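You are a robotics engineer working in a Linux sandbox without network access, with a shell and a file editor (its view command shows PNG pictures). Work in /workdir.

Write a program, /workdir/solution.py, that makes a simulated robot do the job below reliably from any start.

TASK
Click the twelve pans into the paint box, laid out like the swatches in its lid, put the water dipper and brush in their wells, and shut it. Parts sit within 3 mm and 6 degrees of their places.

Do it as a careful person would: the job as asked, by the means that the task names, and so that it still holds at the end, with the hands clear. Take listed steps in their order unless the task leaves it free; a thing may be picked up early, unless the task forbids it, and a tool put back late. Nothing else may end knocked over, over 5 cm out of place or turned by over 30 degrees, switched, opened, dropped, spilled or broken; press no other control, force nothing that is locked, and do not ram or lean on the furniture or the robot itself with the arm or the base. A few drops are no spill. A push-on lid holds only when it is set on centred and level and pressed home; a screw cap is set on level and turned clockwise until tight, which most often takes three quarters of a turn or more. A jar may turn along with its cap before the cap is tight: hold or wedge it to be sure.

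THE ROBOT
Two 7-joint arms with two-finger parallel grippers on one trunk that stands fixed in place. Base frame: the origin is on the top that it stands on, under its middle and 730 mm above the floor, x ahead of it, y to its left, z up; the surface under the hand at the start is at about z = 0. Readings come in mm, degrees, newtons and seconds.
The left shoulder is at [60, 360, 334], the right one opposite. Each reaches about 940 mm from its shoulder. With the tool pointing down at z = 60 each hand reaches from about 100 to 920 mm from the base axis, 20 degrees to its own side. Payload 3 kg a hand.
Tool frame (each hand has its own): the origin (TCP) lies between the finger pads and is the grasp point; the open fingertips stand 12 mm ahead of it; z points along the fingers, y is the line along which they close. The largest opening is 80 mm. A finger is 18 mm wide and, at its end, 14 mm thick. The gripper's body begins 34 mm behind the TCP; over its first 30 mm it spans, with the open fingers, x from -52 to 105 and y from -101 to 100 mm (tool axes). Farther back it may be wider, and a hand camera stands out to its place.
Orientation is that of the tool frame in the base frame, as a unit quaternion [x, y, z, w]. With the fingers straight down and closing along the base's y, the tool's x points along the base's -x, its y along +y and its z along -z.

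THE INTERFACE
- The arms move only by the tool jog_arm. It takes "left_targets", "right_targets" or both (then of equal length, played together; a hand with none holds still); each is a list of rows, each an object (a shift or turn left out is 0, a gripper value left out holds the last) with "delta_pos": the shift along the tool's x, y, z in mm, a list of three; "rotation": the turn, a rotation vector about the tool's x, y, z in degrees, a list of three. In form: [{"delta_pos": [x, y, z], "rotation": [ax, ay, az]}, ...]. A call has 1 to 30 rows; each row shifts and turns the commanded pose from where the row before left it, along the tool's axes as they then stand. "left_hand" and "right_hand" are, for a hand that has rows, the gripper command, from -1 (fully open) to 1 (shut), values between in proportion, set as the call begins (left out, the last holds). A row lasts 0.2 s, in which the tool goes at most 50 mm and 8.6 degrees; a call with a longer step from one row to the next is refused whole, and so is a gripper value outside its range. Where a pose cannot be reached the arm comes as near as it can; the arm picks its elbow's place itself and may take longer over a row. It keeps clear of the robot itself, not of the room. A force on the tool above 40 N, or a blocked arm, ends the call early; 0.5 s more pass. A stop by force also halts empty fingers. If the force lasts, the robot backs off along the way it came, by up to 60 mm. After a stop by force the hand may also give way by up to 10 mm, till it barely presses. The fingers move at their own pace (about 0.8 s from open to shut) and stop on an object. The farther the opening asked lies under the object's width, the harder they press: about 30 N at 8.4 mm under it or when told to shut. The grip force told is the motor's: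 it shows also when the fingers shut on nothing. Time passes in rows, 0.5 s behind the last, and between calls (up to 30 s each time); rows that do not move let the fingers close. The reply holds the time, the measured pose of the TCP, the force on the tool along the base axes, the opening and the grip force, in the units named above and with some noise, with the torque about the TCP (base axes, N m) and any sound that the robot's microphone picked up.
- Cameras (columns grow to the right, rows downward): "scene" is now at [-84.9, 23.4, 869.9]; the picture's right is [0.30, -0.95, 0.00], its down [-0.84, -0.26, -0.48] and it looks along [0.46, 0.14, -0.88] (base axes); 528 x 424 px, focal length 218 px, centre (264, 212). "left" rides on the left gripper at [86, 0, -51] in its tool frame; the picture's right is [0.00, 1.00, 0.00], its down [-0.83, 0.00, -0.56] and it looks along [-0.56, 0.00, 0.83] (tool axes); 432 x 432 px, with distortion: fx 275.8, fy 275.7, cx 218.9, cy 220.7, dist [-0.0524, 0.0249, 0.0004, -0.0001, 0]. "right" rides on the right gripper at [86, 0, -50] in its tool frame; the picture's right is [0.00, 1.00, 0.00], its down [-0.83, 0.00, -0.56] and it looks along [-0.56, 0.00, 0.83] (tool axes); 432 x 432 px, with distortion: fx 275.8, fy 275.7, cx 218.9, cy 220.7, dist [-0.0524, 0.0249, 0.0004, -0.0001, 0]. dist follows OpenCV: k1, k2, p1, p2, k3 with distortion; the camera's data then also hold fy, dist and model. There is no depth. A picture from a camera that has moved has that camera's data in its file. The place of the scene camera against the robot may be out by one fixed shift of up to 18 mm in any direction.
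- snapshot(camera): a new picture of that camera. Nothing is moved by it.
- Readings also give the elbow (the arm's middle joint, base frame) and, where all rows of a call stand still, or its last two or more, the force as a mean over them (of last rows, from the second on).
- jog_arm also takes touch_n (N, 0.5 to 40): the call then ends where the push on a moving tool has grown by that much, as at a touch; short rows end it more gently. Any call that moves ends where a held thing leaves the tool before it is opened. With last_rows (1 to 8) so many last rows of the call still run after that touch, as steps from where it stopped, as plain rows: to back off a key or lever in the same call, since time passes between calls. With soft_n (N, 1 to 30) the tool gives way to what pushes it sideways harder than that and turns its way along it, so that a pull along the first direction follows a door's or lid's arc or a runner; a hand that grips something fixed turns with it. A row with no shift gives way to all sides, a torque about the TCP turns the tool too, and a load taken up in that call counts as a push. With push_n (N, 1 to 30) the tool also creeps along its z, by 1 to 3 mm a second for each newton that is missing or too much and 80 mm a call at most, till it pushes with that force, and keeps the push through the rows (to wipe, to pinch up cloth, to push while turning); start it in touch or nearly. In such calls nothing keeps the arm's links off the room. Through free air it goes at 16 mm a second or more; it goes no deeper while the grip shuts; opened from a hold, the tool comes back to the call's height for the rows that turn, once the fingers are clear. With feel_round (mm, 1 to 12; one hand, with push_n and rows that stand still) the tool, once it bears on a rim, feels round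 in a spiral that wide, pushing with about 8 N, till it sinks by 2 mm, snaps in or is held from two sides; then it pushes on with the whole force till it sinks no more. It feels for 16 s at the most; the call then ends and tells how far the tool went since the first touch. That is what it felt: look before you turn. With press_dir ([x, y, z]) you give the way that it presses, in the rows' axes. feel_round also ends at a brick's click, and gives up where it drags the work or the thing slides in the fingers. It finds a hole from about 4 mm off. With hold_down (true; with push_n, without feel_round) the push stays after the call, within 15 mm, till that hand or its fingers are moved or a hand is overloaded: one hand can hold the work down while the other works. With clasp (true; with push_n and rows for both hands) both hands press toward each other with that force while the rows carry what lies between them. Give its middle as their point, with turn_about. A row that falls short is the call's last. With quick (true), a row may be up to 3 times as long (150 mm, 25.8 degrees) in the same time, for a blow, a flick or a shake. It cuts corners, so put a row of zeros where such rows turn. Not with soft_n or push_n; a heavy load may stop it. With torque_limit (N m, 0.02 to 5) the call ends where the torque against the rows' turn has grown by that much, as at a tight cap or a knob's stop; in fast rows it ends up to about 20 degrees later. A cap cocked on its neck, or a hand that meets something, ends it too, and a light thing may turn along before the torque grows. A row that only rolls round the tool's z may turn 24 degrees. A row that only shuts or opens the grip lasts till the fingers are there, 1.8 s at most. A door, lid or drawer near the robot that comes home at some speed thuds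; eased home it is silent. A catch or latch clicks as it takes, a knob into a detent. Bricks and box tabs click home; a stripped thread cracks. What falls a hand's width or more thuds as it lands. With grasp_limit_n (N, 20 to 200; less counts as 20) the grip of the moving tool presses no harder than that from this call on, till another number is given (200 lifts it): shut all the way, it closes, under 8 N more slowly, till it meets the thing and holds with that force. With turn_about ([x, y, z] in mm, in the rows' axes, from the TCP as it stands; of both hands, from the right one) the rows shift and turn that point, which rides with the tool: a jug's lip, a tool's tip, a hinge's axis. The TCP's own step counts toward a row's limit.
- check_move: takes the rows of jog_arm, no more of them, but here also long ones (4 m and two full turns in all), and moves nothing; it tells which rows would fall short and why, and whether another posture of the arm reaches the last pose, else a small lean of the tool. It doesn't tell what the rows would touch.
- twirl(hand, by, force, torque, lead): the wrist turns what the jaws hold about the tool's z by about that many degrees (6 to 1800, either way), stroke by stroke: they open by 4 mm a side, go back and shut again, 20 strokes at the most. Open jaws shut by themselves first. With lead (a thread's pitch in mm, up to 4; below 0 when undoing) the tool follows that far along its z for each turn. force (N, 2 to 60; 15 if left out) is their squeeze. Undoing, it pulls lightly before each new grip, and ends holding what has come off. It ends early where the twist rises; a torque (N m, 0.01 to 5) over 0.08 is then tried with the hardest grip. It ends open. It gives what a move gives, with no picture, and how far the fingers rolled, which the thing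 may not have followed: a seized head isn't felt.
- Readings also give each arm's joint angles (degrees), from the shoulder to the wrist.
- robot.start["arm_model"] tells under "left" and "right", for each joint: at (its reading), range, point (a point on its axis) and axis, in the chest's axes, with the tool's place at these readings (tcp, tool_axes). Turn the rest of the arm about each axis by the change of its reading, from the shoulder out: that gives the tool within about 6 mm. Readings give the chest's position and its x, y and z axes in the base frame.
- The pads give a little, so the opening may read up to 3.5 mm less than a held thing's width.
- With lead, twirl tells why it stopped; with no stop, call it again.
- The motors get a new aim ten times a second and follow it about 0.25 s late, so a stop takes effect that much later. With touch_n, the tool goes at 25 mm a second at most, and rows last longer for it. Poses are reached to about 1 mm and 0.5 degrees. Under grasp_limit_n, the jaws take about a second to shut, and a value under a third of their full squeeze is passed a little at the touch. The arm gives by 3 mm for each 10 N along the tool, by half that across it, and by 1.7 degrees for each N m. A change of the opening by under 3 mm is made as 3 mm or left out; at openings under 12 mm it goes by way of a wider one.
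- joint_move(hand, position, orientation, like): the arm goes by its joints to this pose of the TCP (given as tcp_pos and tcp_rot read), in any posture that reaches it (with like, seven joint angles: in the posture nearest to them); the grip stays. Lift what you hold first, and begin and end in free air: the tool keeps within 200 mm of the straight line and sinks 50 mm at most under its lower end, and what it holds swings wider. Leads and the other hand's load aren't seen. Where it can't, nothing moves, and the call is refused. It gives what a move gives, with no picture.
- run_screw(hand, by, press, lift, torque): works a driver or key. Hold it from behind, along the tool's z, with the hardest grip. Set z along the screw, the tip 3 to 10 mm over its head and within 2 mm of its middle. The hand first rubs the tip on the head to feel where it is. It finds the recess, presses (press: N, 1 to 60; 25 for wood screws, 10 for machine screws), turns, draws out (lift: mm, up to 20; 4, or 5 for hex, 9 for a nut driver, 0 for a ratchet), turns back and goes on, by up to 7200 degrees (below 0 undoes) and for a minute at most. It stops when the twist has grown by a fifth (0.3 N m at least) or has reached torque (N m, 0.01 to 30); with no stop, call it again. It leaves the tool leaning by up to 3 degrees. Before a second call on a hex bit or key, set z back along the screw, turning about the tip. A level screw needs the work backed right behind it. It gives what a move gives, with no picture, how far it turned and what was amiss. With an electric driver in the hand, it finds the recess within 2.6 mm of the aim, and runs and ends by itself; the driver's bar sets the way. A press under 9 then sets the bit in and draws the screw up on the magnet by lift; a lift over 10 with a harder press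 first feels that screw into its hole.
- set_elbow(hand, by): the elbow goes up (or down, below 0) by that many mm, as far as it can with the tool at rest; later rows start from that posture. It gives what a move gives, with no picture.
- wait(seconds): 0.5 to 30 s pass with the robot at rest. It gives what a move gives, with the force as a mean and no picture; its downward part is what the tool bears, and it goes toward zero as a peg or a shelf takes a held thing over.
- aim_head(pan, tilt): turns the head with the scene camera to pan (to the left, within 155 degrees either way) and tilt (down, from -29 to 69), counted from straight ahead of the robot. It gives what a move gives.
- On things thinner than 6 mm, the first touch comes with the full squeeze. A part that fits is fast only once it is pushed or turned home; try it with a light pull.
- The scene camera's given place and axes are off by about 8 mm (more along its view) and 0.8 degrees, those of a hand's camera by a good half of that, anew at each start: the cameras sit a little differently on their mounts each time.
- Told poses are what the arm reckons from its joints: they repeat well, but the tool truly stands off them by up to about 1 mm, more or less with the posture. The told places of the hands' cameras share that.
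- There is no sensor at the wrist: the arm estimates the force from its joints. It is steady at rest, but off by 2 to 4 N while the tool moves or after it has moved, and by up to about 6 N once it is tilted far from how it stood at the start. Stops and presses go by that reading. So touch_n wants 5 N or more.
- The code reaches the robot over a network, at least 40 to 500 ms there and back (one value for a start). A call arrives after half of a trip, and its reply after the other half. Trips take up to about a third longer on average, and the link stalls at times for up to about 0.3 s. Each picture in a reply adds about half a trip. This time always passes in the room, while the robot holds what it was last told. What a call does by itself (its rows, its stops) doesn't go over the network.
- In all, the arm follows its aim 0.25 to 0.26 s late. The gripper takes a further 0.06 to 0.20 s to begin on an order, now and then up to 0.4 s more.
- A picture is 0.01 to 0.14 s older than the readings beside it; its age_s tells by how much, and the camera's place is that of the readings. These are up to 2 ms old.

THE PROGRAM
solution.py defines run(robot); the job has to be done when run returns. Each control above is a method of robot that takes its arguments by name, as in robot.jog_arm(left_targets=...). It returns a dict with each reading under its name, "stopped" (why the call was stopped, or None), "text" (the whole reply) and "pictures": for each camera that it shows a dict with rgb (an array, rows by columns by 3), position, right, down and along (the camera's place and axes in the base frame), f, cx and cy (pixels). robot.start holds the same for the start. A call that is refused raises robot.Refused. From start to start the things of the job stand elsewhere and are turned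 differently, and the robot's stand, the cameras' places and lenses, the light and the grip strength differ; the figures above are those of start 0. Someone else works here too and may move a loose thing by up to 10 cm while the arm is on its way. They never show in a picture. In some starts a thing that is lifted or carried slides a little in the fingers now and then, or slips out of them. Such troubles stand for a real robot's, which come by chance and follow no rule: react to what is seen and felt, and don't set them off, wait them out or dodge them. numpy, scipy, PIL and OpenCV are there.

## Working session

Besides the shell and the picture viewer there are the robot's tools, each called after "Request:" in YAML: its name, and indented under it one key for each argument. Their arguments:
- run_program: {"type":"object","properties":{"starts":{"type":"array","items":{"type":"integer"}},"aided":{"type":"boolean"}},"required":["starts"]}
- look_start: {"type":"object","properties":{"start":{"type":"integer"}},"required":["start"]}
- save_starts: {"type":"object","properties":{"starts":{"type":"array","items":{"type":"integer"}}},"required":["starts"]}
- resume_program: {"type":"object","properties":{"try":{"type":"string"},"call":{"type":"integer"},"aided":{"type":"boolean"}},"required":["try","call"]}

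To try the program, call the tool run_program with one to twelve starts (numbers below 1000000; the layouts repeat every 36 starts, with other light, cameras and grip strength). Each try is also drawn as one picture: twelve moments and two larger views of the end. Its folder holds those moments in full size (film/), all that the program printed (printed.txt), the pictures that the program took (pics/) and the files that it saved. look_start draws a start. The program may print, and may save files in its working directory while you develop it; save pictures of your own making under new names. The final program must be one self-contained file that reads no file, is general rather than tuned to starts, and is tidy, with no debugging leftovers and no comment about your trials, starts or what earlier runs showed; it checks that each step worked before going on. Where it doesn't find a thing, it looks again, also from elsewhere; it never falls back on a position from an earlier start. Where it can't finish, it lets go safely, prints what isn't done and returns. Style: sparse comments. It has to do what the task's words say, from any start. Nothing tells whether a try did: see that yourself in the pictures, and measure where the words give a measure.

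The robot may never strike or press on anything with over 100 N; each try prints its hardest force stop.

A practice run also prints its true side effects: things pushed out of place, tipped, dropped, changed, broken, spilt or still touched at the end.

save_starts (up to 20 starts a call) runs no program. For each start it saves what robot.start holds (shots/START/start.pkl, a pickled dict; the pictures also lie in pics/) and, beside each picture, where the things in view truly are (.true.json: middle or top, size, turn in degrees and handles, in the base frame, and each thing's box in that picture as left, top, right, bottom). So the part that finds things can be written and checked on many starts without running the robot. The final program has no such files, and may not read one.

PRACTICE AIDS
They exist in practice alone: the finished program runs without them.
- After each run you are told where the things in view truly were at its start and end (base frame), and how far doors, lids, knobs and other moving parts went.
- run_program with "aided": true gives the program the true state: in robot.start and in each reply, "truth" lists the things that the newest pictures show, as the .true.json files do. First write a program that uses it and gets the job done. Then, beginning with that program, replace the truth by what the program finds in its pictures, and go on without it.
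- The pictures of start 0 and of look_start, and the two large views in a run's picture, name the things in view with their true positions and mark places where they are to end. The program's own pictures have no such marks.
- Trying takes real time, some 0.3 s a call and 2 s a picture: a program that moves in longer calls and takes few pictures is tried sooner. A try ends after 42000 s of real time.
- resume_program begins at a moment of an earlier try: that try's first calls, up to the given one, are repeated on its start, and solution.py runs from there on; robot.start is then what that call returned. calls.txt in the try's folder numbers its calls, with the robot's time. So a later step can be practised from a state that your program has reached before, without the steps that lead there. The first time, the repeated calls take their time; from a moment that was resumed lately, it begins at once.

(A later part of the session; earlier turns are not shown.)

```bash
cd /workdir && cat src/a_geometry.py src/b_arm.py
```

```text
"""Fill the paint box like the swatches in its lid, stow the dipper and the brush, and shut it.

The left arm does the work, guided by its hand camera; the right one only fetches what lies
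out of the left one's reach. Lengths are in mm, angles in degrees.
The box frame lies in the middle of the deck: x toward the dipper's well, y toward the hinge.
"""
import collections
import contextlib
import heapq
import itertools

import cv2
import numpy as np
from scipy.optimize import linear_sum_assignment
from scipy.spatial.transform import Rotation

EX, EY, EZ = np.eye(3)
LEVEL = np.array([1.0, 1.0, 0.0])
DOWN = np.diag([-1.0, 1.0, -1.0])
TIP = 12.3

BOX_HALF = np.array([100.0, 67.5])
BOX_HEIGHT = 14.0
DECK_HALF = np.array([95.9, 63.5])
WELLS = [np.array([-78.0 + 23.5 * i, y]) for y in (44.0, -6.0) for i in range(6)]
WELL_HALF = np.array([10.1, 15.6])
WELL_DEPTH = 5.0
DIPPER_WELL, DIPPER_WELL_RADIUS = np.array([73.0, 22.0]), 17.55
GROOVE, GROOVE_HALF = np.array([0.0, -49.0]), np.array([76.8, 6.6])
HINGE_Y, LID_LENGTH, LID_DEPTH, LID_WALL, LID_OPEN = 68.5, 136.0, 16.5, 2.5, 150.0
LID_CAGE = 46.0
SWATCHES = np.array([(x, 93.5 if y > 0 else 46.5, -14.0) for x, y in WELLS])
BOARD_HALF, BOARD_HEIGHT = np.array([380.0, 165.0]), 8.0
AREA = np.array([(-20.0, -190.0), (970.0, 424.0)])


class Trouble(Exception):
    """A step did not work out."""


class Dropped(Trouble):
    """The held part left the fingers."""


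# Geometry

def norm(v):
    return np.linalg.norm(v, axis=-1)


def unit(v):
    v = np.asarray(v, float)
    return v / np.maximum(norm(v), 1e-12)[..., None]


def dot(a, b):
    return (a * b).sum(-1)


def angle_between(a, b):
    return np.degrees(np.arccos(np.clip(dot(unit(a), unit(b)), -1, 1)))


def turn(axis, degrees):
    vectors = np.asarray(degrees, float)[..., None] * unit(axis)
    return Rotation.from_rotvec(vectors, degrees=True).as_matrix()


def swing(a, b, share=1.0):
    """The shortest rotation from direction a to b, or a share of it."""
    return turn(np.cross(a, b), share * angle_between(a, b))


def rotvec(R):
    return Rotation.from_matrix(R).as_rotvec(degrees=True)


def pose(R=np.eye(3), p=(0.0, 0.0, 0.0)):
    R, p = np.asarray(R, float), np.asarray(p, float)
    T = np.zeros(np.broadcast_shapes(R.shape[:-2], p.shape[:-1]) + (4, 4))
    T[..., :3, :3], T[..., :3, 3], T[..., 3, 3] = R, p, 1.0
    return T


def twist(v):
    return pose(Rotation.from_rotvec(v[3:], degrees=True).as_matrix(), v[:3])


def untwist(T):
    return np.r_[T[:3, 3], rotvec(T[:3, :3])]


def inv(T):
    return np.linalg.inv(T)


def apply(T, points):
    return np.asarray(points, float) @ T[:3, :3].T + T[:3, 3]


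def shifted(T, by):
    return pose(T[..., :3, :3], T[..., :3, 3] + by)


def backed(T, by):
    return shifted(T, -by * T[..., :3, 2])


def grid(*axes):
    return np.array(list(itertools.product(*axes)), float)


def block(low, high, T=np.eye(4)):
    """An oriented box as five rows: three axes, centre, half sizes."""
    low, high = np.array(low, float), np.array(high, float)
    return np.vstack([T[:3, :3].T, apply(T, (low + high) / 2), np.abs(high - low) / 2])


def placed(blocks, T):
    """Blocks (n, 5, 3) carried to poses (..., 4, 4), as (..., n, 5, 3)."""
    blocks = np.asarray(blocks)
    out = blocks @ np.swapaxes(T[..., None, :3, :3], -1, -2)
    out[..., 3, :] += T[..., None, :3, 3]
    out[..., 4, :] = blocks[..., 4, :]
    return out


def beyond(frame, half, point):
    """How far a point lies outside a rectangle in the frame's plane."""
    return (np.abs(apply(inv(frame), point)[:2]) - half).max()


def corners(b):
    return b[3] + (grid((-1, 1), (-1, 1), (-1, 1)) * b[4]) @ b[:3]


def distance_to(points, blocks):
    """Distances (..., n) from points to blocks."""
    local = np.einsum('...nk,njk->...nj', points[..., None, :] - blocks[:, 3], blocks[:, :3])
    return norm(np.maximum(np.abs(local) - blocks[:, 4], 0))


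def clearance(bodies, obstacles, far=30.0):
    """The least gap, by separating axes, between each body (n, k, 5, 3) and the obstacles."""
    rough = distance_to(bodies[:, :, 3], obstacles) - norm(bodies[:, :, 4])[..., None]
    n, k, m = np.nonzero(rough < far)
    a, b = bodies[n, k], obstacles[m]
    crossed = np.cross(a[:, :3, None], b[:, None, :3]).reshape(-1, 9, 3) + 1e-6 * EZ
    axes = np.concatenate([a[:, :3], b[:, :3], unit(crossed)], axis=1)
    gap = np.abs(dot(axes, (a[:, 3] - b[:, 3])[:, None]))
    for side in (a, b):
        gap -= dot(np.abs(axes @ np.swapaxes(side[:, :3], 1, 2)), side[:, None, 4])
    least = np.full(len(bodies), far)
    np.minimum.at(least, n, gap.max(1))
    return least


def hidden(eye, points, blocks, margin=0.0):
    """Whether the blocks stand between the eye and each point."""
    if len(blocks) == 0:
        return np.zeros(points.shape[:-1], bool)
    blocks = np.asarray(blocks)
    start = np.einsum('nk,njk->nj', eye - blocks[:, 3], blocks[:, :3])
    way = np.einsum('...k,njk->...nj', points - eye, blocks[:, :3]) + 1e-9
    reach = (blocks[:, 4] + margin) / np.abs(way)
    enter, leave = (-start / way - reach).max(-1), (-start / way + reach).min(-1)
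    return ((enter < leave) & (enter < 1) & (leave > 0)).any(-1)


def finger_blocks(opening):
    pieces = ((9.0, 0.0, 14.0, -5.0, TIP), (10.0, 0.0, 21.0, -17.0, -5.0),
              (10.5, 6.0, 27.0, -36.0, -17.0))
    return np.array([block((-x, s * (opening / 2 + y0), z0), (x, s * (opening / 2 + y1), z1))
                     for s in (-1, 1) for x, y0, y1, z0, z1 in pieces])


HAND = np.array([
    block((-23, -104, -135), (23, 104, -32.5)),
    block((-54, -20, -84), (0, 20, -40)),
    block((68, -18, -76), (108, 18, -36)),
    block((20, -10, -94), (70, 10, -54)),
    block((-46, -46, -290), (46, 46, -98)),
    block((-24, 40, -158), (24, 104, -108))])

MAST = np.array([
    *(block((-50, -21, 0), (50, 21, 58), pose(turn(EZ, a))) for a in range(0, 180, 45)),
    block((-110, -24, 58), (77, 24, 108)),
    block((-90, -20, 108), (18, 20, 900))])
FOOT = np.array([
    block((-95, -90, 0), (135, 90, 30)),
    block((-60, -65, 30), (100, 65, 260)),
    block((-60, -40, 30), (125, 40, 260))])
PARKED_SHOULDER = block((2, -130, 275), (118, 130, 700))
ROBOT_FEET = np.concatenate([MAST] + [placed(FOOT, pose(p=y * EY)) for y in (360, -360)])


def hand_blocks(opening):
    return np.concatenate([finger_blocks(opening), HAND])


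def lid_frame(box, angle):
    """x as in the box, y from the hinge to the latch, z out of the lid's inside."""
    return box @ pose(turn(EX, 180 - angle), (0, HINGE_Y, 0))


def base_block(box):
    return block((*-BOX_HALF, -BOX_HEIGHT), (*BOX_HALF, 0), box)


def lid_blocks(box):
    x, y, z, wall = BOX_HALF[0], LID_LENGTH, -LID_DEPTH, LID_WALL
    pieces = (((-x, 0, z), (x, y, z + wall)),
              ((-x, 0, z), (x, wall, 0)), ((-x, y - wall, z), (x, y + 4, 0)),
              ((-x, 0, z), (wall - x, y, 0)), ((x - wall, 0, z), (x, y, 0)))
    return [block(low, high, lid_frame(box, LID_OPEN)) for low, high in pieces]
# The arm

class Kinematics:
    """An arm's model, for many postures at once."""

    REST = np.array([0.0, 10.0, 0.0, 120.0, 0.0, 55.0, -45.0])
    STIFFNESS = np.array([0.1, 0.1, 1.0, 0.1, 0.6, 0.2, 0.05])
    SEEDS = np.array([REST, (-50, 10, 15, 120, 60, 55, -45), (30, 10, -30, 120, -60, 55, -45),
                      (-35, 10, 45, 120, -30, 55, -45), (35, 10, -45, 120, 30, 55, -45)])
    STRAIGHTEST_ELBOW, STRAIGHTEST_WRIST, UPPER_ARM_ROLL, FOREARM_ROLL = 38.0, -12.0, 65.0, 150.0

    def __init__(self, start, side):
        model = start['arm_model'][side]
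        chest = pose(np.array(start['chest axes']).T, start['chest position'])
        self.zero = np.array(model['at'])
        self.points = apply(chest, model['point'])
        self.axes = unit(np.array(model['axis']) @ chest[:3, :3].T)
        self.tool = chest @ pose(np.array(model['tool_axes']).T, model['tcp'])
        self.low, self.high = (np.array(model['range']) + [4, -4]).T
        self.low[3], self.low[5] = self.STRAIGHTEST_ELBOW, self.STRAIGHTEST_WRIST
        self.high[[2, 4]] = self.UPPER_ARM_ROLL, self.FOREARM_ROLL
        self.low[[2, 4]] = -self.high[[2, 4]]
        self.shoulder = self.points[1]
        self.trunk = np.r_[MAST, placed([*FOOT, PARKED_SHOULDER], pose(p=-self.shoulder * EY))]

    def forward(self, q):
        """Tool poses, joint points and joint axes."""
        T, points, axes = np.eye(4)[None], [], []
        for i, (point, axis) in enumerate(zip(self.points, self.axes)):
            R = turn(axis, q[:, i] - self.zero[i])
            T = T @ pose(R, point - R @ point)
            points.append(T[:, :3, :3] @ point + T[:, :3, 3])
            axes.append(T[:, :3, :3] @ axis)
        return T @ self.tool, np.stack(points, 1), np.stack(axes, 1)

    def solve(self, goals, seeds, relax=0.25, rounds=40):
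        """Postures for the goals, near to the seeds, and whether they reach them."""
        q = np.array(np.broadcast_to(seeds, (len(goals), 7)))
        for i in range(rounds + 1):
            T, points, axes = self.forward(q)
            miss = goals[:, :3, 3] - T[:, :3, 3]
            skew = rotvec(goals[:, :3, :3] @ np.swapaxes(T[:, :3, :3], 1, 2))
            if i == rounds:
                return q, (norm(miss) < 0.4) & (norm(skew) < 0.3)
            Jt = np.concatenate([np.cross(axes, T[:, None, :3, 3] - points) / 300, axes], axis=2)
            J = np.swapaxes(Jt, 1, 2)
            drift = (relax if i < rounds - 12 else 0) * self.STIFFNESS * (seeds - q)
            error = np.c_[np.degrees(miss / 300), skew] - dot(J, drift[:, None])
            step = drift + (Jt @ np.linalg.solve(J @ Jt + 1e-3 * np.eye(6), error[..., None]))[..., 0]
            step /= np.maximum(np.abs(step).max(1, keepdims=True) / 25, 1)
            q = q + step
            if i < rounds - 30:
                q[:, 6] += dot(skew, axes[:, 6]) - dot(step, dot(axes, axes[:, 6:]))
                q[:, 6] = (q[:, 6] - self.REST[6] + 180) % 360 - 180 + self.REST[6]
            q = np.clip(q, self.low, self.high)

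    def seeds(self, goals):
        """Starting postures (n, k, 7) with the arm facing each goal."""
        out = goals[:, :3, 3] - self.shoulder
        ahead = self.points[6] - self.shoulder
        swung = np.degrees(np.arctan2(out[:, 1], out[:, 0]) - np.arctan2(ahead[1], ahead[0]))
        q = np.tile(self.SEEDS, (len(goals), 1, 1))
        q[:, :, 0] += (self.zero[0] + swung * self.axes[0, 2])[:, None]
        return q

    def strain(self, q):
        room = np.minimum(q - self.low, self.high - q)
        overturned = np.maximum(np.abs(q[:, 4]) - 110, 0) / np.clip(q[:, 5] / 2, 2, 8)
        return (self.STIFFNESS * ((q - self.REST) / 45) ** 2 + 3 * np.exp(-room / 5)).sum(1) + overturned

    def link_gaps(self, q, obstacles):
        """How far balls round the elbow, the forearm and the wrist stay from the obstacles."""
        _, points, axes = self.forward(q)
        elbow = [points[:, 3] + aside * axes[:, 3] for aside in (-55, 0, 55)]
        inward = axes[:, 4] * np.sign(dot(points[:, 3] - points[:, 4], axes[:, 4]))[:, None]
        forearm = [points[:, 4] + back * inward + aside * axes[:, 5]
                   for back in range(0, 301, 60) for aside in (0, 70) if back + aside < 310]
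        return distance_to(np.stack(elbow + forearm, 1), np.r_[obstacles, self.trunk]).min((1, 2)) - 66


class Arm:
    """Moves one arm and keeps track of its commanded pose."""

    USUAL_STRAIN = 5.0

    def __init__(self, robot, side, obstacles):
        self.robot, self.side, self.obstacles = robot, side, obstacles
        self.model = Kinematics(robot.start, side)
        self.reading = robot.start
        self.command = self.tool
        self.load = None
        self.sounds = ''

    def read(self, name):
        return np.array(self.reading[f'{self.side}_{name}'])

    @property
    def tool(self):
        return pose(Rotation.from_quat(self.read('tcp_rot')).as_matrix(), self.read('tcp_pos'))

    @property
    def joints(self):
        return self.read('joint angles')

    @property
    def opening(self):
        return float(self.read('opening'))

    @property
    def force(self):
        return self.read('wrist_force')

    def body(self, opening=None):
        hand = hand_blocks(self.opening if opening is None else opening)
        return hand if self.load is None else np.concatenate([hand, self.load[None]])

    def take_reply(self, reply):
        self.reading = reply
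        self.sounds += ''.join(s for s in reply['text'].splitlines() if s.startswith('heard'))
        if reply['stopped'] or 'out of reach' in reply['text']:
            self.command = self.tool
        if self.load is not None and (self.opening < 3.5 or 'left the' in (reply['stopped'] or '')):
            self.load = None
            raise Dropped('the part slipped out of the fingers')

    def rows(self, goals, step):
        out, at = [], self.command
        for goal in goals:
            shift, spin = goal[:3, 3] - at[:3, 3], rotvec(at[:3, :3].T @ goal[:3, :3])
            n = int(max(1, np.ceil(norm(shift) / step), np.ceil(norm(spin) / 8)))
            for i in range(n):
                R = at[:3, :3] @ turn(spin, norm(spin) * i / n)
                out.append({'delta_pos': (shift @ R / n).tolist(), 'rotation': (spin / n).tolist()})
            at = goal
        return out

    def move(self, *goals, step=35.0, opening=None, **options):
        """Go straight through the goals; False if the arm was stopped or fell short."""
        rows = self.rows(goals, step)
        if opening is not None:
            options[f'{self.side}_hand'] = float(np.clip(1 - opening / 40, -1, 1))
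        for i in range(0, len(rows), 30):
            reply = self.robot.jog_arm(**{f'{self.side}_targets': rows[i:i + 30]}, **options)
            self.command = goals[-1]
            self.take_reply(reply)
            if reply['stopped'] or 'out of reach' in reply['text']:
                return False
        return True

    def in_reach(self, *goals):
        rows = self.rows(goals, 35.0)[:30]
        return 'fall short' not in self.robot.check_move(**{f'{self.side}_targets': rows})['text']

    def grip(self, opening):
        for _ in range(4):
            done = self.move(self.command, self.command, opening=opening)
            if done and (abs(self.opening - opening) < 1.5 or self.read('gripper_force') > 10):
                break

    def settle(self, goal, within, tries=5):
        """Bring the tool over the goal; a small hop breaks the joints' dead band."""
        for _ in range(tries):
            miss = goal[:3, 3] - self.tool[:3, 3]
            if norm((miss @ goal[:3, :3])[:2]) < within and norm(miss) < 1.0:
                break
            aim = pose(goal[:3, :3], self.command[:3, 3] + miss * (0.5 if norm(miss) < 1.2 else 0.9))
            self.move(backed(aim, 2.5), aim)

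    def gaps(self, tools, q, body, obstacles):
        return np.minimum(clearance(placed(body, tools), np.r_[obstacles, ROBOT_FEET]),
                          self.model.link_gaps(q, obstacles))

    def free_paths(self, paths, order, body, obstacles, margin):
        """Yield, in batches, those of the tool paths (n, k, 4, 4) that are near enough and free."""
        wrist = backed(paths, 207)[..., :3, 3] - self.model.shoulder
        along = dot(wrist, paths[..., :3, 2])
        stretch = np.hypot(along, np.sqrt(np.maximum(dot(wrist, wrist) - along ** 2, 0)) - 88)
        order = order[(stretch[order] < 716).all(1)]
        solid = np.concatenate([obstacles, ROBOT_FEET])
        body = np.broadcast_to(body, (len(paths),) + body.shape[-3:])
        for many in np.array_split(order, len(order) // 400 + 1):
            for k in reversed(range(paths.shape[1])):
                many = many[clearance(placed(body[many], paths[many, k]), solid, margin + 1) > margin]
            yield from (many[i:i + 24] for i in range(0, len(many), 24))

    def choices(self, paths, costs, body, obstacles, margin):
        """Yield (total cost, index, first posture) for the paths that can be followed, the best first."""
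        costs, model, found = np.asarray(costs, float), self.model, []
        for batch in self.free_paths(paths, np.argsort(costs, kind='stable'), body, obstacles, margin):
            while found and found[0][0] < costs[batch[0]] + self.USUAL_STRAIN:
                yield heapq.heappop(found)
            seeds = model.seeds(paths[batch, -1])
            index = np.repeat(batch, seeds.shape[1])
            q, good = model.solve(paths[index, -1], seeds.reshape(-1, 7))
            room = model.link_gaps(q, obstacles)
            strain = model.strain(q) + 3 * np.exp(-room / 15)
            good &= room > margin
            for k in reversed(range(paths.shape[1] - 1)):
                q, reached = model.solve(paths[index, k], q, 0, 10)
                good &= reached
                strain = np.maximum(strain, model.strain(q))
            total = np.where(good, costs[index] + strain + np.abs(q - self.joints).max(1) / 60, np.inf)
            best = total.reshape(len(batch), -1).argmin(1) + seeds.shape[1] * np.arange(len(batch))
            for j in best[good[best]]:
                heapq.heappush(found, (total[j], index[j], q[j]))
        yield from sorted(found)

    def effort(self, paths, costs, body, obstacles, margin):
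        return next((total for total, _, _ in self.choices(paths, costs, body, obstacles, margin)), np.inf)

    def lifted(self, T, height):
        """A pose above T, drawn back along the tool and out from the arm's own foot."""
        rise, out = max(height - T[2, 3], 0), (T[:3, 3] - self.model.shoulder) * LEVEL
        room = np.clip(260 + 0.4 * height - norm(out), 0, 2 * height)
        return shifted(T, rise * EZ - min(rise, 40) * T[:3, 2] * LEVEL + room * unit(out))

    def route(self, goal, posture):
        """The lowest free way up from here, over by the joints and down to the goal; or None."""
        body, obstacles = self.body(), self.obstacles()
        best, widest = None, 0.0
        for height in (0, 75, 105, 140, 190, 260, 340):
            legs = np.concatenate([np.linspace(T, self.lifted(T, height), 8) for T in (self.command, goal)])
            q, good = self.model.solve(legs, np.repeat([self.joints, posture], 8, 0), 0, 20)
            if norm(legs[7, :3, 3] - legs[0, :3, 3]) < 1:
                q[:8], good[:8] = self.joints, True
            if not good[4:].all():
                continue
            across = np.linspace(q[7], q[15], 40)
            over = self.gaps(self.model.forward(across)[0], across, body, obstacles).min()
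            straight = self.gaps(legs, q, body, obstacles).reshape(2, 8)
            if over > widest + 1 and (straight.min(1) > np.minimum(straight[:, 0] - 1, 2)).all():
                best, widest = (legs[7], legs[15], q[15]), over
            if widest > 18:
                break
        return best

    def swing_to(self, goal, posture):
        """Go by the joints, in two stages where the whole way is refused."""
        try:
            reply = self.robot.joint_move(hand=self.side, position=goal[:3, 3].tolist(), like=posture.tolist(),
                                          orientation=Rotation.from_matrix(goal[:3, :3]).as_quat().tolist())
        except self.robot.Refused:
            halfway = (self.joints + posture) / 2
            return (np.abs(posture - halfway).max() > 15
                    and self.swing_to(self.model.forward(halfway[None])[0][0], halfway)
                    and np.abs(self.joints - halfway).max() < 12 and self.swing_to(goal, posture))
        self.command = goal
        self.take_reply(reply)
        return not reply['stopped']

    def travel(self, goal, posture):
        """Follow a route, planned anew after each rise; False if the arm did not get to its end."""
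        for _ in range(4):
            route = self.route(goal, posture)
            if route is None:
                return False
            if norm(route[0][:3, 3] - self.command[:3, 3]) < 1:
                break
            self.move(route[0])
        else:
            return False
        _, there, posture = route
        near = np.abs(posture - self.joints).max() < 14
        if not (near and self.move(there)) and not self.swing_to(there, posture):
            return False
        if norm(there[:3, 3] - goal[:3, 3]) > 1:
            self.move(goal)
        if norm(self.tool[:3, 3] - self.command[:3, 3]) > 4:
            self.command = self.tool
        return norm(self.tool[:3, 3] - goal[:3, 3]) < 6

    def begin_any(self, paths, costs, body, obstacles, margin):
        """Go to the first pose of the cheapest path that can be followed, and tell its index."""
        tries = 0
        for _, index, posture in itertools.islice(self.choices(paths, costs, body, obstacles, margin), 80):
            first, *rest = paths[index]
            before = self.reading
            if self.travel(first, posture) and (not rest or self.in_reach(*rest)):
                return index
            tries += self.reading is not before
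            if tries == 10:
                break
        return None

    def park(self):
        """Raise the hand before its own shoulder, out of the other arm's way."""
        goals = pose(turn(EZ, [0, 60, -60]) @ DOWN, (350, self.model.shoulder[1], 560))
        if self.begin_any(goals[:, None], np.zeros(3), self.body(), self.obstacles(), 16.0) is None:
            raise Trouble(f'the {self.side} arm could not make way')

    def touch(self, way, depth, step=1.0):
        """Feel along a direction; True if something was met."""
        return not self.move(shifted(self.command, way * depth), step=step, touch_n=6)

    def press(self, way, sound, limit):
        """From a touch, press in steps till the sound comes, and give way to sideways force."""
        resting, start = self.force, self.command
        for _ in range(14):
            force = self.force - resting
            push = -dot(force, way)
            note('  press', force, self.force, self.tool[:3, 3], self.sounds)  #D
            if sound in self.sounds or push > limit - 2 or norm(self.force) > 36:
                break
            deeper = np.clip((limit - push) / 6, 1.0, 3.0)
            if not self.move(shifted(self.command, way * deeper + 0.15 * (force + push * way)), step=1.5):
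                break
        self.move(start, step=5)
```

```bash
cd /workdir && cat src/c_vision.py src/d_parts.py
```

```text
# Pictures

def sample(image, uv, interpolation=cv2.INTER_LINEAR):
    flat = uv.reshape(len(uv), -1, 2).astype(np.float32)
    out = cv2.remap(image, flat, None, interpolation, borderMode=cv2.BORDER_REPLICATE)
    return out.reshape(uv.shape[:-1] + image.shape[2:])


def told_pose(picture):
    axes = np.array([picture['right'], picture['down'], picture['along']]).T
    return pose(Rotation.from_matrix(axes).as_matrix(), picture['position'])


class Camera:
    """The left hand's camera, with the correction to where it is said to sit."""

    def __init__(self, robot, arm):
        self.robot, self.arm = robot, arm
        self.correction = np.eye(4)
        self.mounts = [inv(arm.tool) @ told_pose(robot.start['pictures']['left'])]

    @property
    def mount(self):
        mean = np.mean(self.mounts, axis=0)
        return pose(Rotation.from_matrix(mean[:3, :3]).as_matrix(), mean[:3, 3]) @ self.correction

    def shoot(self):
        self.arm.take_reply(self.robot.wait(seconds=0.5))
        picture = self.robot.snapshot(camera='left')['pictures']['left']
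        self.mounts.append(inv(self.arm.tool) @ told_pose(picture))
        return View(picture, self, self.arm.opening, self.arm.load)


class View:
    def __init__(self, picture, camera, opening, load):
        self.told, self.opening, self.load = told_pose(picture), opening, load
        self.focal = np.array([picture['f'], picture.get('fy', picture['f'])])
        self.centre = np.array([picture['cx'], picture['cy']])
        self.dist = np.array(picture.get('dist', np.zeros(5)), float)
        self.rgb = cv2.GaussianBlur(picture['rgb'].astype(np.float32), (0, 0), 0.5)
        self.size = np.array(self.rgb.shape[1::-1])
        self.grey = self.rgb @ np.float32([0.3, 0.6, 0.1])
        self.white = self.rgb.min(2)
        r, g, b = np.moveaxis(self.rgb, 2, 0)
        self.red = np.clip((r - g - 0.8 * np.abs(g - b)) / (r + g + b + 30), 0, 0.25) * 400
        self.place(camera)

    def place(self, camera):
        self.pose = self.told @ camera.correction
        self.eye = self.pose[:3, 3]
        self.tool = self.pose @ inv(camera.mount)
        self.free = ~self.covered(placed(finger_blocks(self.opening), self.tool), 4)

    def local(self, points):
        return (points - self.eye) @ self.pose[:3, :3]

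    def project(self, points):
        c = self.local(np.asarray(points, float))
        x, y = np.moveaxis(np.clip(c[..., :2] / np.maximum(c[..., 2:], 1.0), -3, 3), -1, 0)
        k1, k2, p1, p2, k3 = self.dist
        r2 = np.minimum(x * x + y * y, 1.6)
        gain = 1 + r2 * (k1 + r2 * (k2 + r2 * k3))
        return np.stack([x * gain + 2 * p1 * x * y + p2 * (r2 + 2 * x * x),
                         y * gain + 2 * p2 * x * y + p1 * (r2 + 2 * y * y)], -1) * self.focal + self.centre

    def covered(self, blocks, grow):
        mask = np.zeros(self.grey.shape, np.uint8)
        for b in blocks:
            ends = corners(b)
            points = np.linspace(ends[:, None], ends[None], 7).reshape(-1, 3)
            points = points[self.local(points)[:, 2] > 15]
            if len(points) > 2:
                cv2.fillConvexPoly(mask, cv2.convexHull(np.round(self.project(points)).astype(np.int32)), 1)
        return cv2.dilate(mask, np.ones((2 * grow + 1,) * 2, np.uint8)) > 0

    def inside(self, uv, border=3):
        return ((uv > border) & (uv < self.size - 1 - border)).all(-1)

    def shows(self, uv, border=3):
        u, v = np.moveaxis(np.clip(np.round(uv).astype(int), 0, self.size - 1), -1, 0)
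        return self.inside(uv, border) & self.free[v, u]

    def across(self, points, tangents, normals):
        """Edge points in the picture, with directions along the edge and toward its normal."""
        uv = self.project(points)
        along = unit(self.project(points + 0.3 * tangents) - uv)
        out = along[..., ::-1] * (1, -1)
        side = dot(self.project(points + 0.3 * normals) - uv, out)
        return uv, along, out * np.where(side < 0, -1, 1)[..., None]

    def pull(self, points, out):
        """Pixels moved along `out` for each mm that the points move."""
        c = self.local(points)
        scaled = out * self.focal / c[:, 2:]
        return np.c_[scaled, -dot(scaled, c[:, :2]) / c[:, 2]] @ self.pose[:3, :3].T


def steps(image, uv, along, out, offsets, width=1.0):
    """The rise of the image across each edge point, at each offset from it."""
    line = uv[:, None] + offsets[..., None] * out[:, None]
    spread = line[:, :, None] + np.arange(-2.0, 2.1)[:, None] * along[:, None, None]
    half = out[:, None, None] * width / 2
    return (sample(image, spread + half, cv2.INTER_CUBIC) - sample(image, spread - half, cv2.INTER_CUBIC)).mean(2)


def peaks(response, offsets):
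    """Place and height of each row's peak; height 0 where it lies at the row's end."""
    k = response.argmax(1)
    inner = np.clip(k, 1, len(offsets) - 2)
    a, b, c = (response[np.arange(len(k)), inner + d] for d in (-1, 0, 1))
    fine = np.clip(0.5 * (a - c) / np.minimum(a - 2 * b + c, -1e-6), -1, 1)
    return offsets[inner] + fine * (offsets[1] - offsets[0]), np.where(k == inner, b, 0)


def search_offsets(span):
    return np.linspace(-span, span, 2 * int(min(3 * span, span + 8)) + 1)


def jacobian(pull, points, T):
    """Pixels moved for each component of a twist in the frame T."""
    R = T[:3, :3]
    return np.c_[pull @ R, np.radians(np.cross(points - T[:3, 3], pull)) @ R]


def robust_step(J, misses, scale, prior_weights, prior_misses):
    x = np.zeros(J.shape[1])
    for shrink in (3.0, 2.0, 1.0, 1.0):
        weighted = J / (1 + ((misses - J @ x) / (scale * shrink)) ** 2)[:, None]
        x = np.linalg.solve(weighted.T @ J + np.diag(prior_weights),
                            weighted.T @ misses + prior_weights * prior_misses)
    return x


def plan_view(views, channel, height, low, high, cell, occluders=()):
    """The mean of a channel on a level plane, and where it was seen; rows are x, columns y."""
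    x, y = np.meshgrid(*(np.arange(a, b, cell) for a, b in zip(low, high)), indexing='ij')
    points = np.stack([x, y, np.full(x.shape, height)], -1)
    total, count = np.zeros(x.shape), np.zeros(x.shape)
    for view in views:
        uv = view.project(points)
        seen = view.shows(uv)
        seen[seen] = ~hidden(view.eye, points[seen], occluders, 2.0)
        weight = seen / (1 + (norm(points[..., :2] - view.eye[:2]) / 150) ** 2)
        total += weight * sample(channel(view), uv)
        count += weight
    return (total / np.maximum(count, 1e-6)).astype(np.float32), count > 0


def best_frames(image, half, bands, yaws, low, cell):
    """For each yaw, the best (score, x, y, yaw) of a rectangle's outline with weighted bands."""
    n = int((norm(half) + 16) / cell)
    padded = np.pad(image, n)
    x, y = np.mgrid[-n:n + 1, -n:n + 1] * cell
    found = []
    for yaw in yaws:
        c, s = np.cos(np.radians(yaw)), np.sin(np.radians(yaw))
        beyond = np.maximum(np.abs(c * x + s * y) - half[0], np.abs(c * y - s * x) - half[1])
        kernel = np.zeros(x.shape, np.float32)
        for start, end, weight in bands:
            band = np.clip(np.minimum(beyond - start, end - beyond) / cell + 0.5, 0, 1)
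            kernel += weight * band / band.sum()
        _, score, _, (j, i) = cv2.minMaxLoc(cv2.matchTemplate(padded, kernel, cv2.TM_CCORR))
        found.append((score, low[0] + i * cell, low[1] + j * cell, yaw))
    return sorted(found, reverse=True)


def find_board(views):
    def green(view):
        return np.clip((view.rgb[..., 1] - view.rgb[..., 0]) / (view.grey + 10) * 12, -1, 1)

    low, cell = (-60, -280), 2.0
    image, _ = plan_view(views, green, BOARD_HEIGHT, low, (1080, 480), cell)
    bands = ((-10, 0, 1.0), (0, 10, -1.0))
    _, x, y, yaw = best_frames(image, BOARD_HALF, bands, np.arange(-12, 12.1, 1.0), low, cell)[0]
    return pose(turn(EZ, yaw), (x, y, BOARD_HEIGHT))


# The box

def outline(centre, half, step=4.0):
    """Points and outward normals round a rectangle on the deck."""
    rows = []
    for k, sign in itertools.product((0, 1), (-1, 1)):
        out, along = sign * np.eye(3)[k], np.eye(3)[1 - k]
        reach = half[1 - k] - 2.5
        for t in np.linspace(-reach, reach, int(2 * reach / step) + 2):
            rows.append([np.r_[centre, 0] + out * half[k] + along * t, out])
    return np.array(rows)


RING = turn(EZ, np.arange(0, 360, 10)) @ EX
RIM_EDGES = outline((0, 0), DECK_HALF)
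WELL_EDGES = np.concatenate(
    [outline(well, WELL_HALF) for well in WELLS] + [outline(GROOVE, GROOVE_HALF)]
    + [np.stack([np.r_[DIPPER_WELL, 0] + DIPPER_WELL_RADIUS * RING, RING], 1)])
PAINT_EDGES = [outline(well, (8.35, 13.85)) + [7.4 * EZ, 0 * EZ] for well in WELLS]


def box_edges(view, box, span, filled=()):
    """Measure the edges of the deck and of its pans: points, pulls, misses, and which are the rim's."""
    inner = [WELL_EDGES] + [paint for k, paint in enumerate(PAINT_EDGES) if k in filled]
    edges = RIM_EDGES if span > 5 else np.concatenate([RIM_EDGES] + inner)
    rim, paint = np.arange(len(edges)) < len(RIM_EDGES), edges[:, 0, 2] > 0
    points, normals = apply(box, edges[:, 0]), edges[:, 1] @ box[:3, :3].T
    uv, along, out = view.across(points, np.cross(box[:3, 2], normals), normals)
    occluders = contents(box, filled) + ([] if view.load is None else list(placed([view.load], view.tool)))
    use = view.shows(uv) & (rim | (dot(view.eye - points, normals) > 0))
    use &= ~hidden(view.eye, points + 2.5 * paint[:, None] * EZ, occluders, 1.5)
    if not use.any():
        return np.zeros((0, 3)), np.zeros((0, 3)), np.zeros(0), rim[use]
    offsets = search_offsets(span)
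    if span > 5:
        response = steps(view.red, uv[use], along[use], out[use], offsets, 3.0)
        response *= steps(view.grey, uv[use], along[use], out[use], offsets, 3.0) < -5
    else:
        response = steps(view.grey, uv[use], along[use], out[use], offsets)
        response[rim[use]] *= -1
    miss, strength = peaks(response, offsets)
    trust = np.where(paint[use], 0.35, 1.0)
    return (points[use], view.pull(points[use], out[use]) * trust[:, None],
            np.where(strength > 4, miss * trust, np.nan), rim[use])


def fit_box(views, box, spans, filled=(), tilt_weight=0.3):
    """Refine the box's pose; also tell the share of its rim and of its wells that matches."""
    guess = box
    for span in spans:
        J, misses = [], []
        for view in views:
            points, pull, miss, _ = box_edges(view, box, span, filled)
            J.append(jacobian(pull, points, box)[np.isfinite(miss)])
            misses.append(miss[np.isfinite(miss)])
        weights = np.array([0.01, 0.01, 0.3 * tilt_weight, tilt_weight, tilt_weight, 0.01]) * span
        box = box @ twist(robust_step(np.concatenate(J), np.concatenate(misses), span / 5,
                                      weights, untwist(inv(box) @ guess)))
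    measured = [box_edges(view, box, 3.0, filled) for view in views]
    hit = np.concatenate([np.abs(np.nan_to_num(m[2], nan=9)) < 0.9 for m in measured])
    rim = np.concatenate([m[3] for m in measured])
    return box, min((hit[part].sum() + 2) / (part.sum() + 8) for part in (rim, ~rim))


def find_box(views, filled=()):
    """Search the views for the box: (pose, match)."""
    low, cell = (60, -200), 2.0
    image, _ = plan_view(views, lambda view: view.red, 20.0, low, (950, 460), cell)
    bands = ((-5, 1, 1.0), (-14, -6, -1.0), (3, 9, -0.3))
    best, tried = (None, 0.0), []
    for _, x, y, yaw in best_frames(image, BOX_HALF, bands, np.arange(0, 180, 3.0), low, cell):
        if any(np.hypot(x - a, y - b) < 25 and abs((yaw - c + 90) % 180 - 90) < 8 for a, b, c in tried):
            continue
        tried.append((x, y, yaw))
        boxes = pose(turn(EZ, [yaw, yaw + 180]), (x, y, 20.0))
        rim = apply(boxes[0], RIM_EDGES[:, 0])
        shown = [view.shows(view.project(rim)).mean() for view in views]
        for box, i in itertools.product(boxes, np.argsort(shown)[-3:]):
            if shown[i] > 0.4:
                best = max(best, fit_box([views[i]], box, (12, 8, 6, 3, 2, 2), filled), key=lambda f: f[1])
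        if len(tried) == 4:
            break
    return best


def calibrate(camera, views, box):
    """Fit the box and the camera's seat on the hand together."""
    for span in (14, 10, 6, 4, 3, 2, 2, 1.5):
        J, misses = [], []
        for i, view in enumerate(views):
            points, pull, miss, _ = box_edges(view, box, span)
            seat = -jacobian(pull, points, view.pose)
            own = np.zeros((len(points), len(views), 6))
            own[:, i] = seat
            rows = np.c_[jacobian(pull, points, box), seat, own.reshape(len(points), 6 * len(views))]
            J.append(rows[np.isfinite(miss)])
            misses.append(miss[np.isfinite(miss)])
        weights = np.r_[np.full(12, 0.01), np.tile([10, 10, 10, 300, 300, 300], len(views))]
        x = robust_step(np.concatenate(J), np.concatenate(misses), span / 5, weights, 0)
        box, camera.correction = box @ twist(x[:6]), camera.correction @ twist(x[6:12])
        for view in views:
            view.place(camera)
    return box


# The parts

OUTLINE, CREASE, RIM, PAINT = range(4)
# evidence grows with the length of edge that is borne out; match is the share on the worst side
Fit = collections.namedtuple('Fit', 'pose evidence match')


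class Shape:
    """A part's bounds and edges; each edge is (start, end, face normal, face normal, kind)."""

    def __init__(self, name, half, edges, attitudes):
        self.name, self.half, self.attitudes = name, np.array(half), attitudes
        rows, kinds = [], []
        for start, end, first, second, kind in edges:
            n = int(np.ceil(norm(end - start) / 4))
            rows += [(start + (end - start) * (i + 0.5) / n, (end - start) / n, first, second)
                     for i in range(n)]
            kinds += [kind] * n
        self.points, self.spans, self.first, self.second = np.swapaxes(rows, 0, 1)
        self.kinds = np.array(kinds)

    def block(self, T, grow=0.0):
        return block(-self.half - grow, self.half + grow, T)

    def depth(self, R):
        """How far the part reaches below its centre."""
        return np.abs(R[..., 2, :]) @ self.half

    def edges(self, T, eye):
        """Points, spans, outward directions and how plainly each edge should show."""
        Rt, p = np.swapaxes(T[..., :3, :3], -1, -2), T[..., None, :3, 3]
        sight = unit((eye - p) @ T[..., :3, :3] - self.points)
        a, b = dot(sight, self.first), dot(sight, self.second)
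        crease = (self.kinds == CREASE) & (a > 0.15) & (b > 0.15)
        weight = np.where(self.kinds == PAINT, a > 0.25, (a * b < 0) + 0.5 * crease)
        outward = self.second + self.first * (self.kinds != PAINT)[:, None]
        return self.points @ Rt + p, self.spans @ Rt, outward @ Rt, weight


def attitudes(yaws, *leans):
    return np.concatenate([turn(EZ, yaws) @ turn(axis, lean) for axis, lean in leans])


def pan_shape(shaded=False):
    """In the hand's shade only the side that faces the camera is brighter than the paint."""
    x, y, top, foot, edges = 9.5, 15.0, 5.9, -5.7, []
    for out, reach, side in ((EX, x, y), (-EX, x, y), (EY, y, x), (-EY, y, x)):
        along = np.cross(EZ, out)
        for inset, z, face, kind in ((0, top, EZ, OUTLINE if shaded else RIM), (0, foot, -EZ, CREASE),
                                     (1.15, top, out if shaded else EZ, PAINT)):
            middle, half = out * (reach - inset) + z * EZ, along * (side - 1 - inset)
            edges.append((middle - half, middle + half, face, out, kind))
        corner = out * reach + along * side
        edges.append((corner - 5 * EZ, corner + 5 * EZ, out, along, CREASE))
    leans = [(EY, a) for a in (20, 38, 56, 74, 90)] + [(EX, a) for a in (18, 35, 90)]
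    leans += [(EY + s * k * EX, a) for s in (-1, 1) for k, a in ((1, 24), (0.4, 35), (0.2, 55))]
    level = attitudes(np.arange(0, 180, 7.5), (EY, 0), (EY, 180))
    return Shape('pan', (x, y, 6.5), edges,
                 np.concatenate([level, attitudes(np.arange(0, 360, 10.0), *leans)]))


def turned_edges(axis, across, sides, profile, rings):
    """Edges of a body of revolution: profile is (from, radius, to, radius), a ring (at, radius, face, kind)."""
    spokes = turn(axis, np.arange(sides + 1) * 360 / sides) @ across
    facets = unit(spokes[:-1] + spokes[1:])
    edges = []
    for i, (spoke, facet) in enumerate(zip(spokes, facets)):
        for a, ra, b, rb in profile:
            slope = axis * (ra - rb) / (b - a)
            edges.append((a * axis + ra * spoke, b * axis + rb * spoke,
                          unit(facet + slope), unit(facets[i - 1] + slope), OUTLINE))
        for at, r, face, kind in rings:
            edges.append((at * axis + r * spoke, at * axis + r * spokes[i + 1],
                          face * axis if face else facet, facet, kind))
    return edges


def dipper_shape():
    rings = ((8.5, 17.0, 1, CREASE), (8.5, 15.6, 1, PAINT), (-7.5, 17.0, -1, CREASE))
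    leans = attitudes(np.arange(0, 360, 20.0), (EY, 20), (EY, 90))
    return Shape('dipper', (17.0, 17.0, 8.5), turned_edges(EZ, EX, 24, [(-7, 17, 8, 17)], rings),
                 np.concatenate([attitudes([0.0], (EY, 0), (EY, 180)), leans]))


def brush_shape():
    profile = ((-75, 2.7, -61, 6), (-61, 6, 20, 6), (20, 6, 29, 4.5),
               (53.5, 3.2, 60, 4.1), (60, 4.1, 67, 2.9), (67, 2.9, 75, 0.3))
    rings = ((-75, 2.7, -1, CREASE), (29, 4.4, 0, CREASE), (53.5, 3.2, 0, CREASE))
    return Shape('brush', (75.0, 6.35, 5.5), turned_edges(EX, EY, 12, profile, rings),
                 attitudes(np.arange(0, 360, 1.5), (EY, 0)))


PAN, DIPPER, BRUSH = pan_shape(), dipper_shape(), brush_shape()
HELD_PAN = pan_shape(shaded=True)
HANDLE = grid(np.linspace(-58, 18, 20), (-2, 2), [4])
PAINT_PATCH = grid(np.linspace(-5, 5, 5), np.linspace(-10, 10, 9), [6.5])


def rate(view, shape, poses, shifts, occluders):
    """How well the picture's edges bear out each pose at each shift."""
    centre = poses[:, :3, 3].mean(0)
    frame, distance = swing(EZ, view.eye - centre), norm(view.eye - centre)

    def flat(points):
        c = (points - view.eye) @ frame
        return c[..., :2] * -distance / c[..., 2:]

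    points, spans, outward, weight = shape.edges(poses, view.eye)
    at, moved = flat(points), np.round(flat(centre + shifts)).astype(int)
    n = int(np.abs(at).max() + np.abs(moved).max()) + 3
    cells = centre + np.moveaxis(np.mgrid[-n:n + 1, -n:n + 1], 0, -1) @ frame[:, :2].T
    uv = view.project(cells)
    patch = sample(cv2.GaussianBlur(view.rgb, (0, 0), 0.4 * view.focal[0] / distance), uv)
    seen = view.shows(uv) & ~hidden(view.eye, cells + 12 * frame[:, 2], occluders)
    level = 0.045 * (cv2.blur(patch.mean(2), (9, 9)) + 30)
    gx, gy = np.gradient(np.dstack([patch, patch.min(2)]) / level[..., None], axis=(0, 1))
    maps = np.zeros((2, 16) + seen.shape, np.float32)
    for k, (c, s, _) in enumerate(turn(EZ, np.arange(16) * 22.5) @ EX):
        rise, skew = np.float32(c) * gx + np.float32(s) * gy, np.float32(c) * gy - np.float32(s) * gx
        for m, g in enumerate((0.6 * (norm(rise[..., :3]) - 1.5 * norm(skew[..., :3])),
                               rise[..., 3] - 1.5 * np.abs(skew[..., 3]))):
            g = np.maximum(g, 0) / (np.maximum(g, 0) + 1)
            maps[m, k] = seen * (0.3 * g + 0.7 * cv2.dilate(g, np.ones((3, 3))) - 0.35)
    span = flat(points + spans) - at
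    normal = span[..., ::-1] * (1, -1)
    normal *= np.sign(dot(normal, flat(points + outward) - at))[..., None]
    sector = np.round(np.arctan2(normal[..., 1], normal[..., 0]) * 8 / np.pi).astype(int) % 16
    cell = np.round(at).astype(int) + n
    index = np.ravel_multi_index((1 * (shape.kinds == PAINT), sector, cell[..., 0], cell[..., 1]), maps.shape)
    values = maps.ravel()[index[..., None] + moved @ (2 * n + 1, 1)]
    return (np.float32(weight * norm(span))[:, None] @ values)[:, 0]


def part_edges(view, shape, T, reach, occluders):
    """Measure a part's edges: points, pulls, misses in pixels, strengths and lengths."""
    points, spans, outward, weight = shape.edges(T, view.eye)
    uv, along, out = view.across(points, unit(spans), outward)
    length = weight * norm(np.cross(spans, unit(points - view.eye)))
    use = (length > 0.3) & view.shows(uv) & ~hidden(view.eye, points, occluders)
    span = max(reach * view.focal[0] / norm(view.eye - T[:3, 3]), 1.7)
    offsets, kinds = search_offsets(span), shape.kinds[:, None]
    change = 0.6 * norm(steps(view.rgb, uv, along, out, offsets))
    rise = steps(view.white, uv, along, out, offsets)
    response = np.where(kinds == PAINT, rise, change * ((kinds != RIM) | (rise < 0)))
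    miss, strength = peaks(response * (1 - 0.3 * (offsets / span) ** 2), offsets)
    strength = (np.maximum(strength, 0) / (0.035 * (sample(view.grey, uv) + 30))) ** 2
    return [a[use] for a in (points, view.pull(points, out), miss, strength / (strength + 1), length)]


def fit_part(views, shape, guess, sigmas, occluders=(), axes=np.eye(3), reaches=(2.5, 1.6, 1.0, 1.0)):
    """Refine a part's pose, which may stray from the guess by the sigmas along and about the axes."""
    frame = start = pose(axes, guess[:3, 3])
    for i, reach in enumerate(reaches):
        T = frame @ inv(start) @ guess
        points, pull, miss, strength, length = (
            np.concatenate(a) for a in zip(*(part_edges(v, shape, T, reach, occluders) for v in views)))
        if i < len(reaches) - 1:
            weight = strength * np.sqrt(length / 4)
            J = jacobian(pull, points, frame) * weight[:, None]
            frame = frame @ twist(robust_step(J, miss * weight, 0.5 * reach, np.array(sigmas, float) ** -2,
                                              untwist(inv(frame) @ start)))
    merit = strength / (1 + (miss / norm(pull) / 0.8) ** 4)
    sides = length * np.maximum(RING[::3] @ unit(pull).T, 0) ** 2
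    return Fit(T, dot(length, merit - 0.35), ((sides @ merit + 1) / (sides.sum(1) + 5)).min())


def search_part(views, shape, poses, shifts, sigmas, occluders=(), axes=np.eye(3)):
    """The best fit that grows out of the best rated poses."""
    scores = sum(rate(view, shape, poses, shifts, occluders) for view in views)
    best, fits = scores.max(1), []
    for _ in range(6):
        k = best.argmax()
        if fits and best[k] < 0.5 * scores.max():
            break
        guess = shifted(poses[k], shifts[scores[k].argmax()])
        fits.append(fit_part(views, shape, guess, sigmas, occluders, axes))
        best[(np.abs(poses - poses[k]).max((1, 2)) < 0.2)] = -np.inf
    return max(fits, key=lambda fit: fit.evidence)


def saliency(view, occluders):
    """How much each pixel stands out, in hue or by its brightness, from all the bare ground around it."""
    logs = np.log(view.rgb + 12)
    r, g, b = np.moveaxis(logs, 2, 0)
    features = np.dstack([r - g, b - (r + g) / 2, logs.mean(2) - 4.7, view.covered(occluders, 2)])
    shrink = min(view.eye[2] / 800, 0.5)
    small = cv2.resize(features, None, fx=shrink, fy=shrink, interpolation=cv2.INTER_AREA)
    ground = cv2.medianBlur(np.clip(small * 100 + 128, 0, 255).astype(np.uint8), 25)
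    least = np.inf
    for dx, dy in grid((-13, 0, 13), (-13, 0, 13)):
        near = cv2.warpAffine(ground, np.array([[1, 0, dx], [0, 1, dy]]) / shrink, tuple(view.size),
                              borderMode=cv2.BORDER_REPLICATE)
        odd = features - (near.astype(np.float32) - 128) / 100
        least = np.minimum(least, norm(odd[..., :2]) + 0.5 * np.maximum(odd[..., 2] - 0.15, 0)
                           + np.maximum(-odd[..., 3], 0))
    return np.clip((least - 0.05) / 0.15, 0, 1)


def find_spots(views, occluders):
    """Places where something small lies, the plainest first."""
    (low, high), cell = AREA, 2.0
    image, _ = plan_view(views, lambda view: saliency(view, occluders), 13.0, low, high, cell, occluders)
    image = cv2.GaussianBlur(image, (0, 0), 3.5) - cv2.GaussianBlur(image, (0, 0), 12)
    tops = np.argwhere((image == cv2.dilate(image, np.ones((13, 13)))) & (image > 0.08))
    return sorted(((image[i, j], np.array([i, j]) * cell + low) for i, j in tops), key=lambda s: -s[0])


def blueness(view):
    return np.clip((view.rgb[..., 2] - view.rgb[..., :2].max(2)) / (view.grey + 10) * 8, 0, 1)


def find_handle(views, height, occluders):
    """Where the brush's middle may lie, judging by its blue handle."""
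    image, _ = plan_view(views, blueness, height, AREA[0], AREA[1], 2.0, occluders)
    bands = ((-5, 0, 1.0), (4, 9, -1.0))
    _, x, y, yaw = best_frames(image, np.array([50.0, 5.0]), bands, np.arange(0, 180, 4.0), AREA[0], 2.0)[0]
    return [(x, y, height) + turn(EZ, yaw) @ EX * ahead for ahead in (23, -23)]


def read_swatches(view, box):
    """Each swatch's linear colour as a share of the paper's brightness; None unless all are plain."""
    def colours(centres, half):
        patch = grid(*(np.linspace(-h, h, 5) for h in half), [0])
        uv = view.project(apply(lid_frame(box, LID_OPEN), centres[:, None] + patch))
        rgb = sample(view.rgb, uv)
        return (np.median(rgb, 1) / 255) ** 2.2, view.shows(uv).all() and rgb.std(1).max() < 22

    paint, plain = colours(SWATCHES, (5, 9))
    paper, _ = colours(SWATCHES * (1, 0, 1) + SWATCHES.mean(0) * EY, (6, 3))
    swatches = paint / paper.mean(1, keepdims=True)
    return swatches if plain and swatches.min(1).max() < 0.7 else None


def colour_costs(view, T, swatches):
    """How badly each swatch explains a pan's paint, allowing for shade and glare."""
    paint = np.median(sample(view.rgb, view.project(apply(T, PAINT_PATCH))), 0)
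    edge = PAN.kinds == PAINT
    rim = PAN.points[edge, None] + np.linspace(0, 1.4, 5)[:, None] * PAN.second[edge, None]
    white = (np.median(sample(view.grey, view.project(apply(T, rim))).max(1)) / 255) ** 2.2
    white *= np.exp(norm(view.eye - T[:3, 3]) / 1000)
    light, glare = grid(np.linspace(-1, 1, 41), np.linspace(0, 0.8, 25) ** 2).T
    linear = white * (np.exp(light)[:, None] * swatches[:, None] + glare[:, None])
    miss = norm(255 * np.minimum(linear, 1) ** (1 / 2.2) - paint) / (3 + 0.025 * paint.max())
    return np.sqrt((miss ** 2 + (light / 0.3) ** 2 + glare / 0.04).min(1))
```

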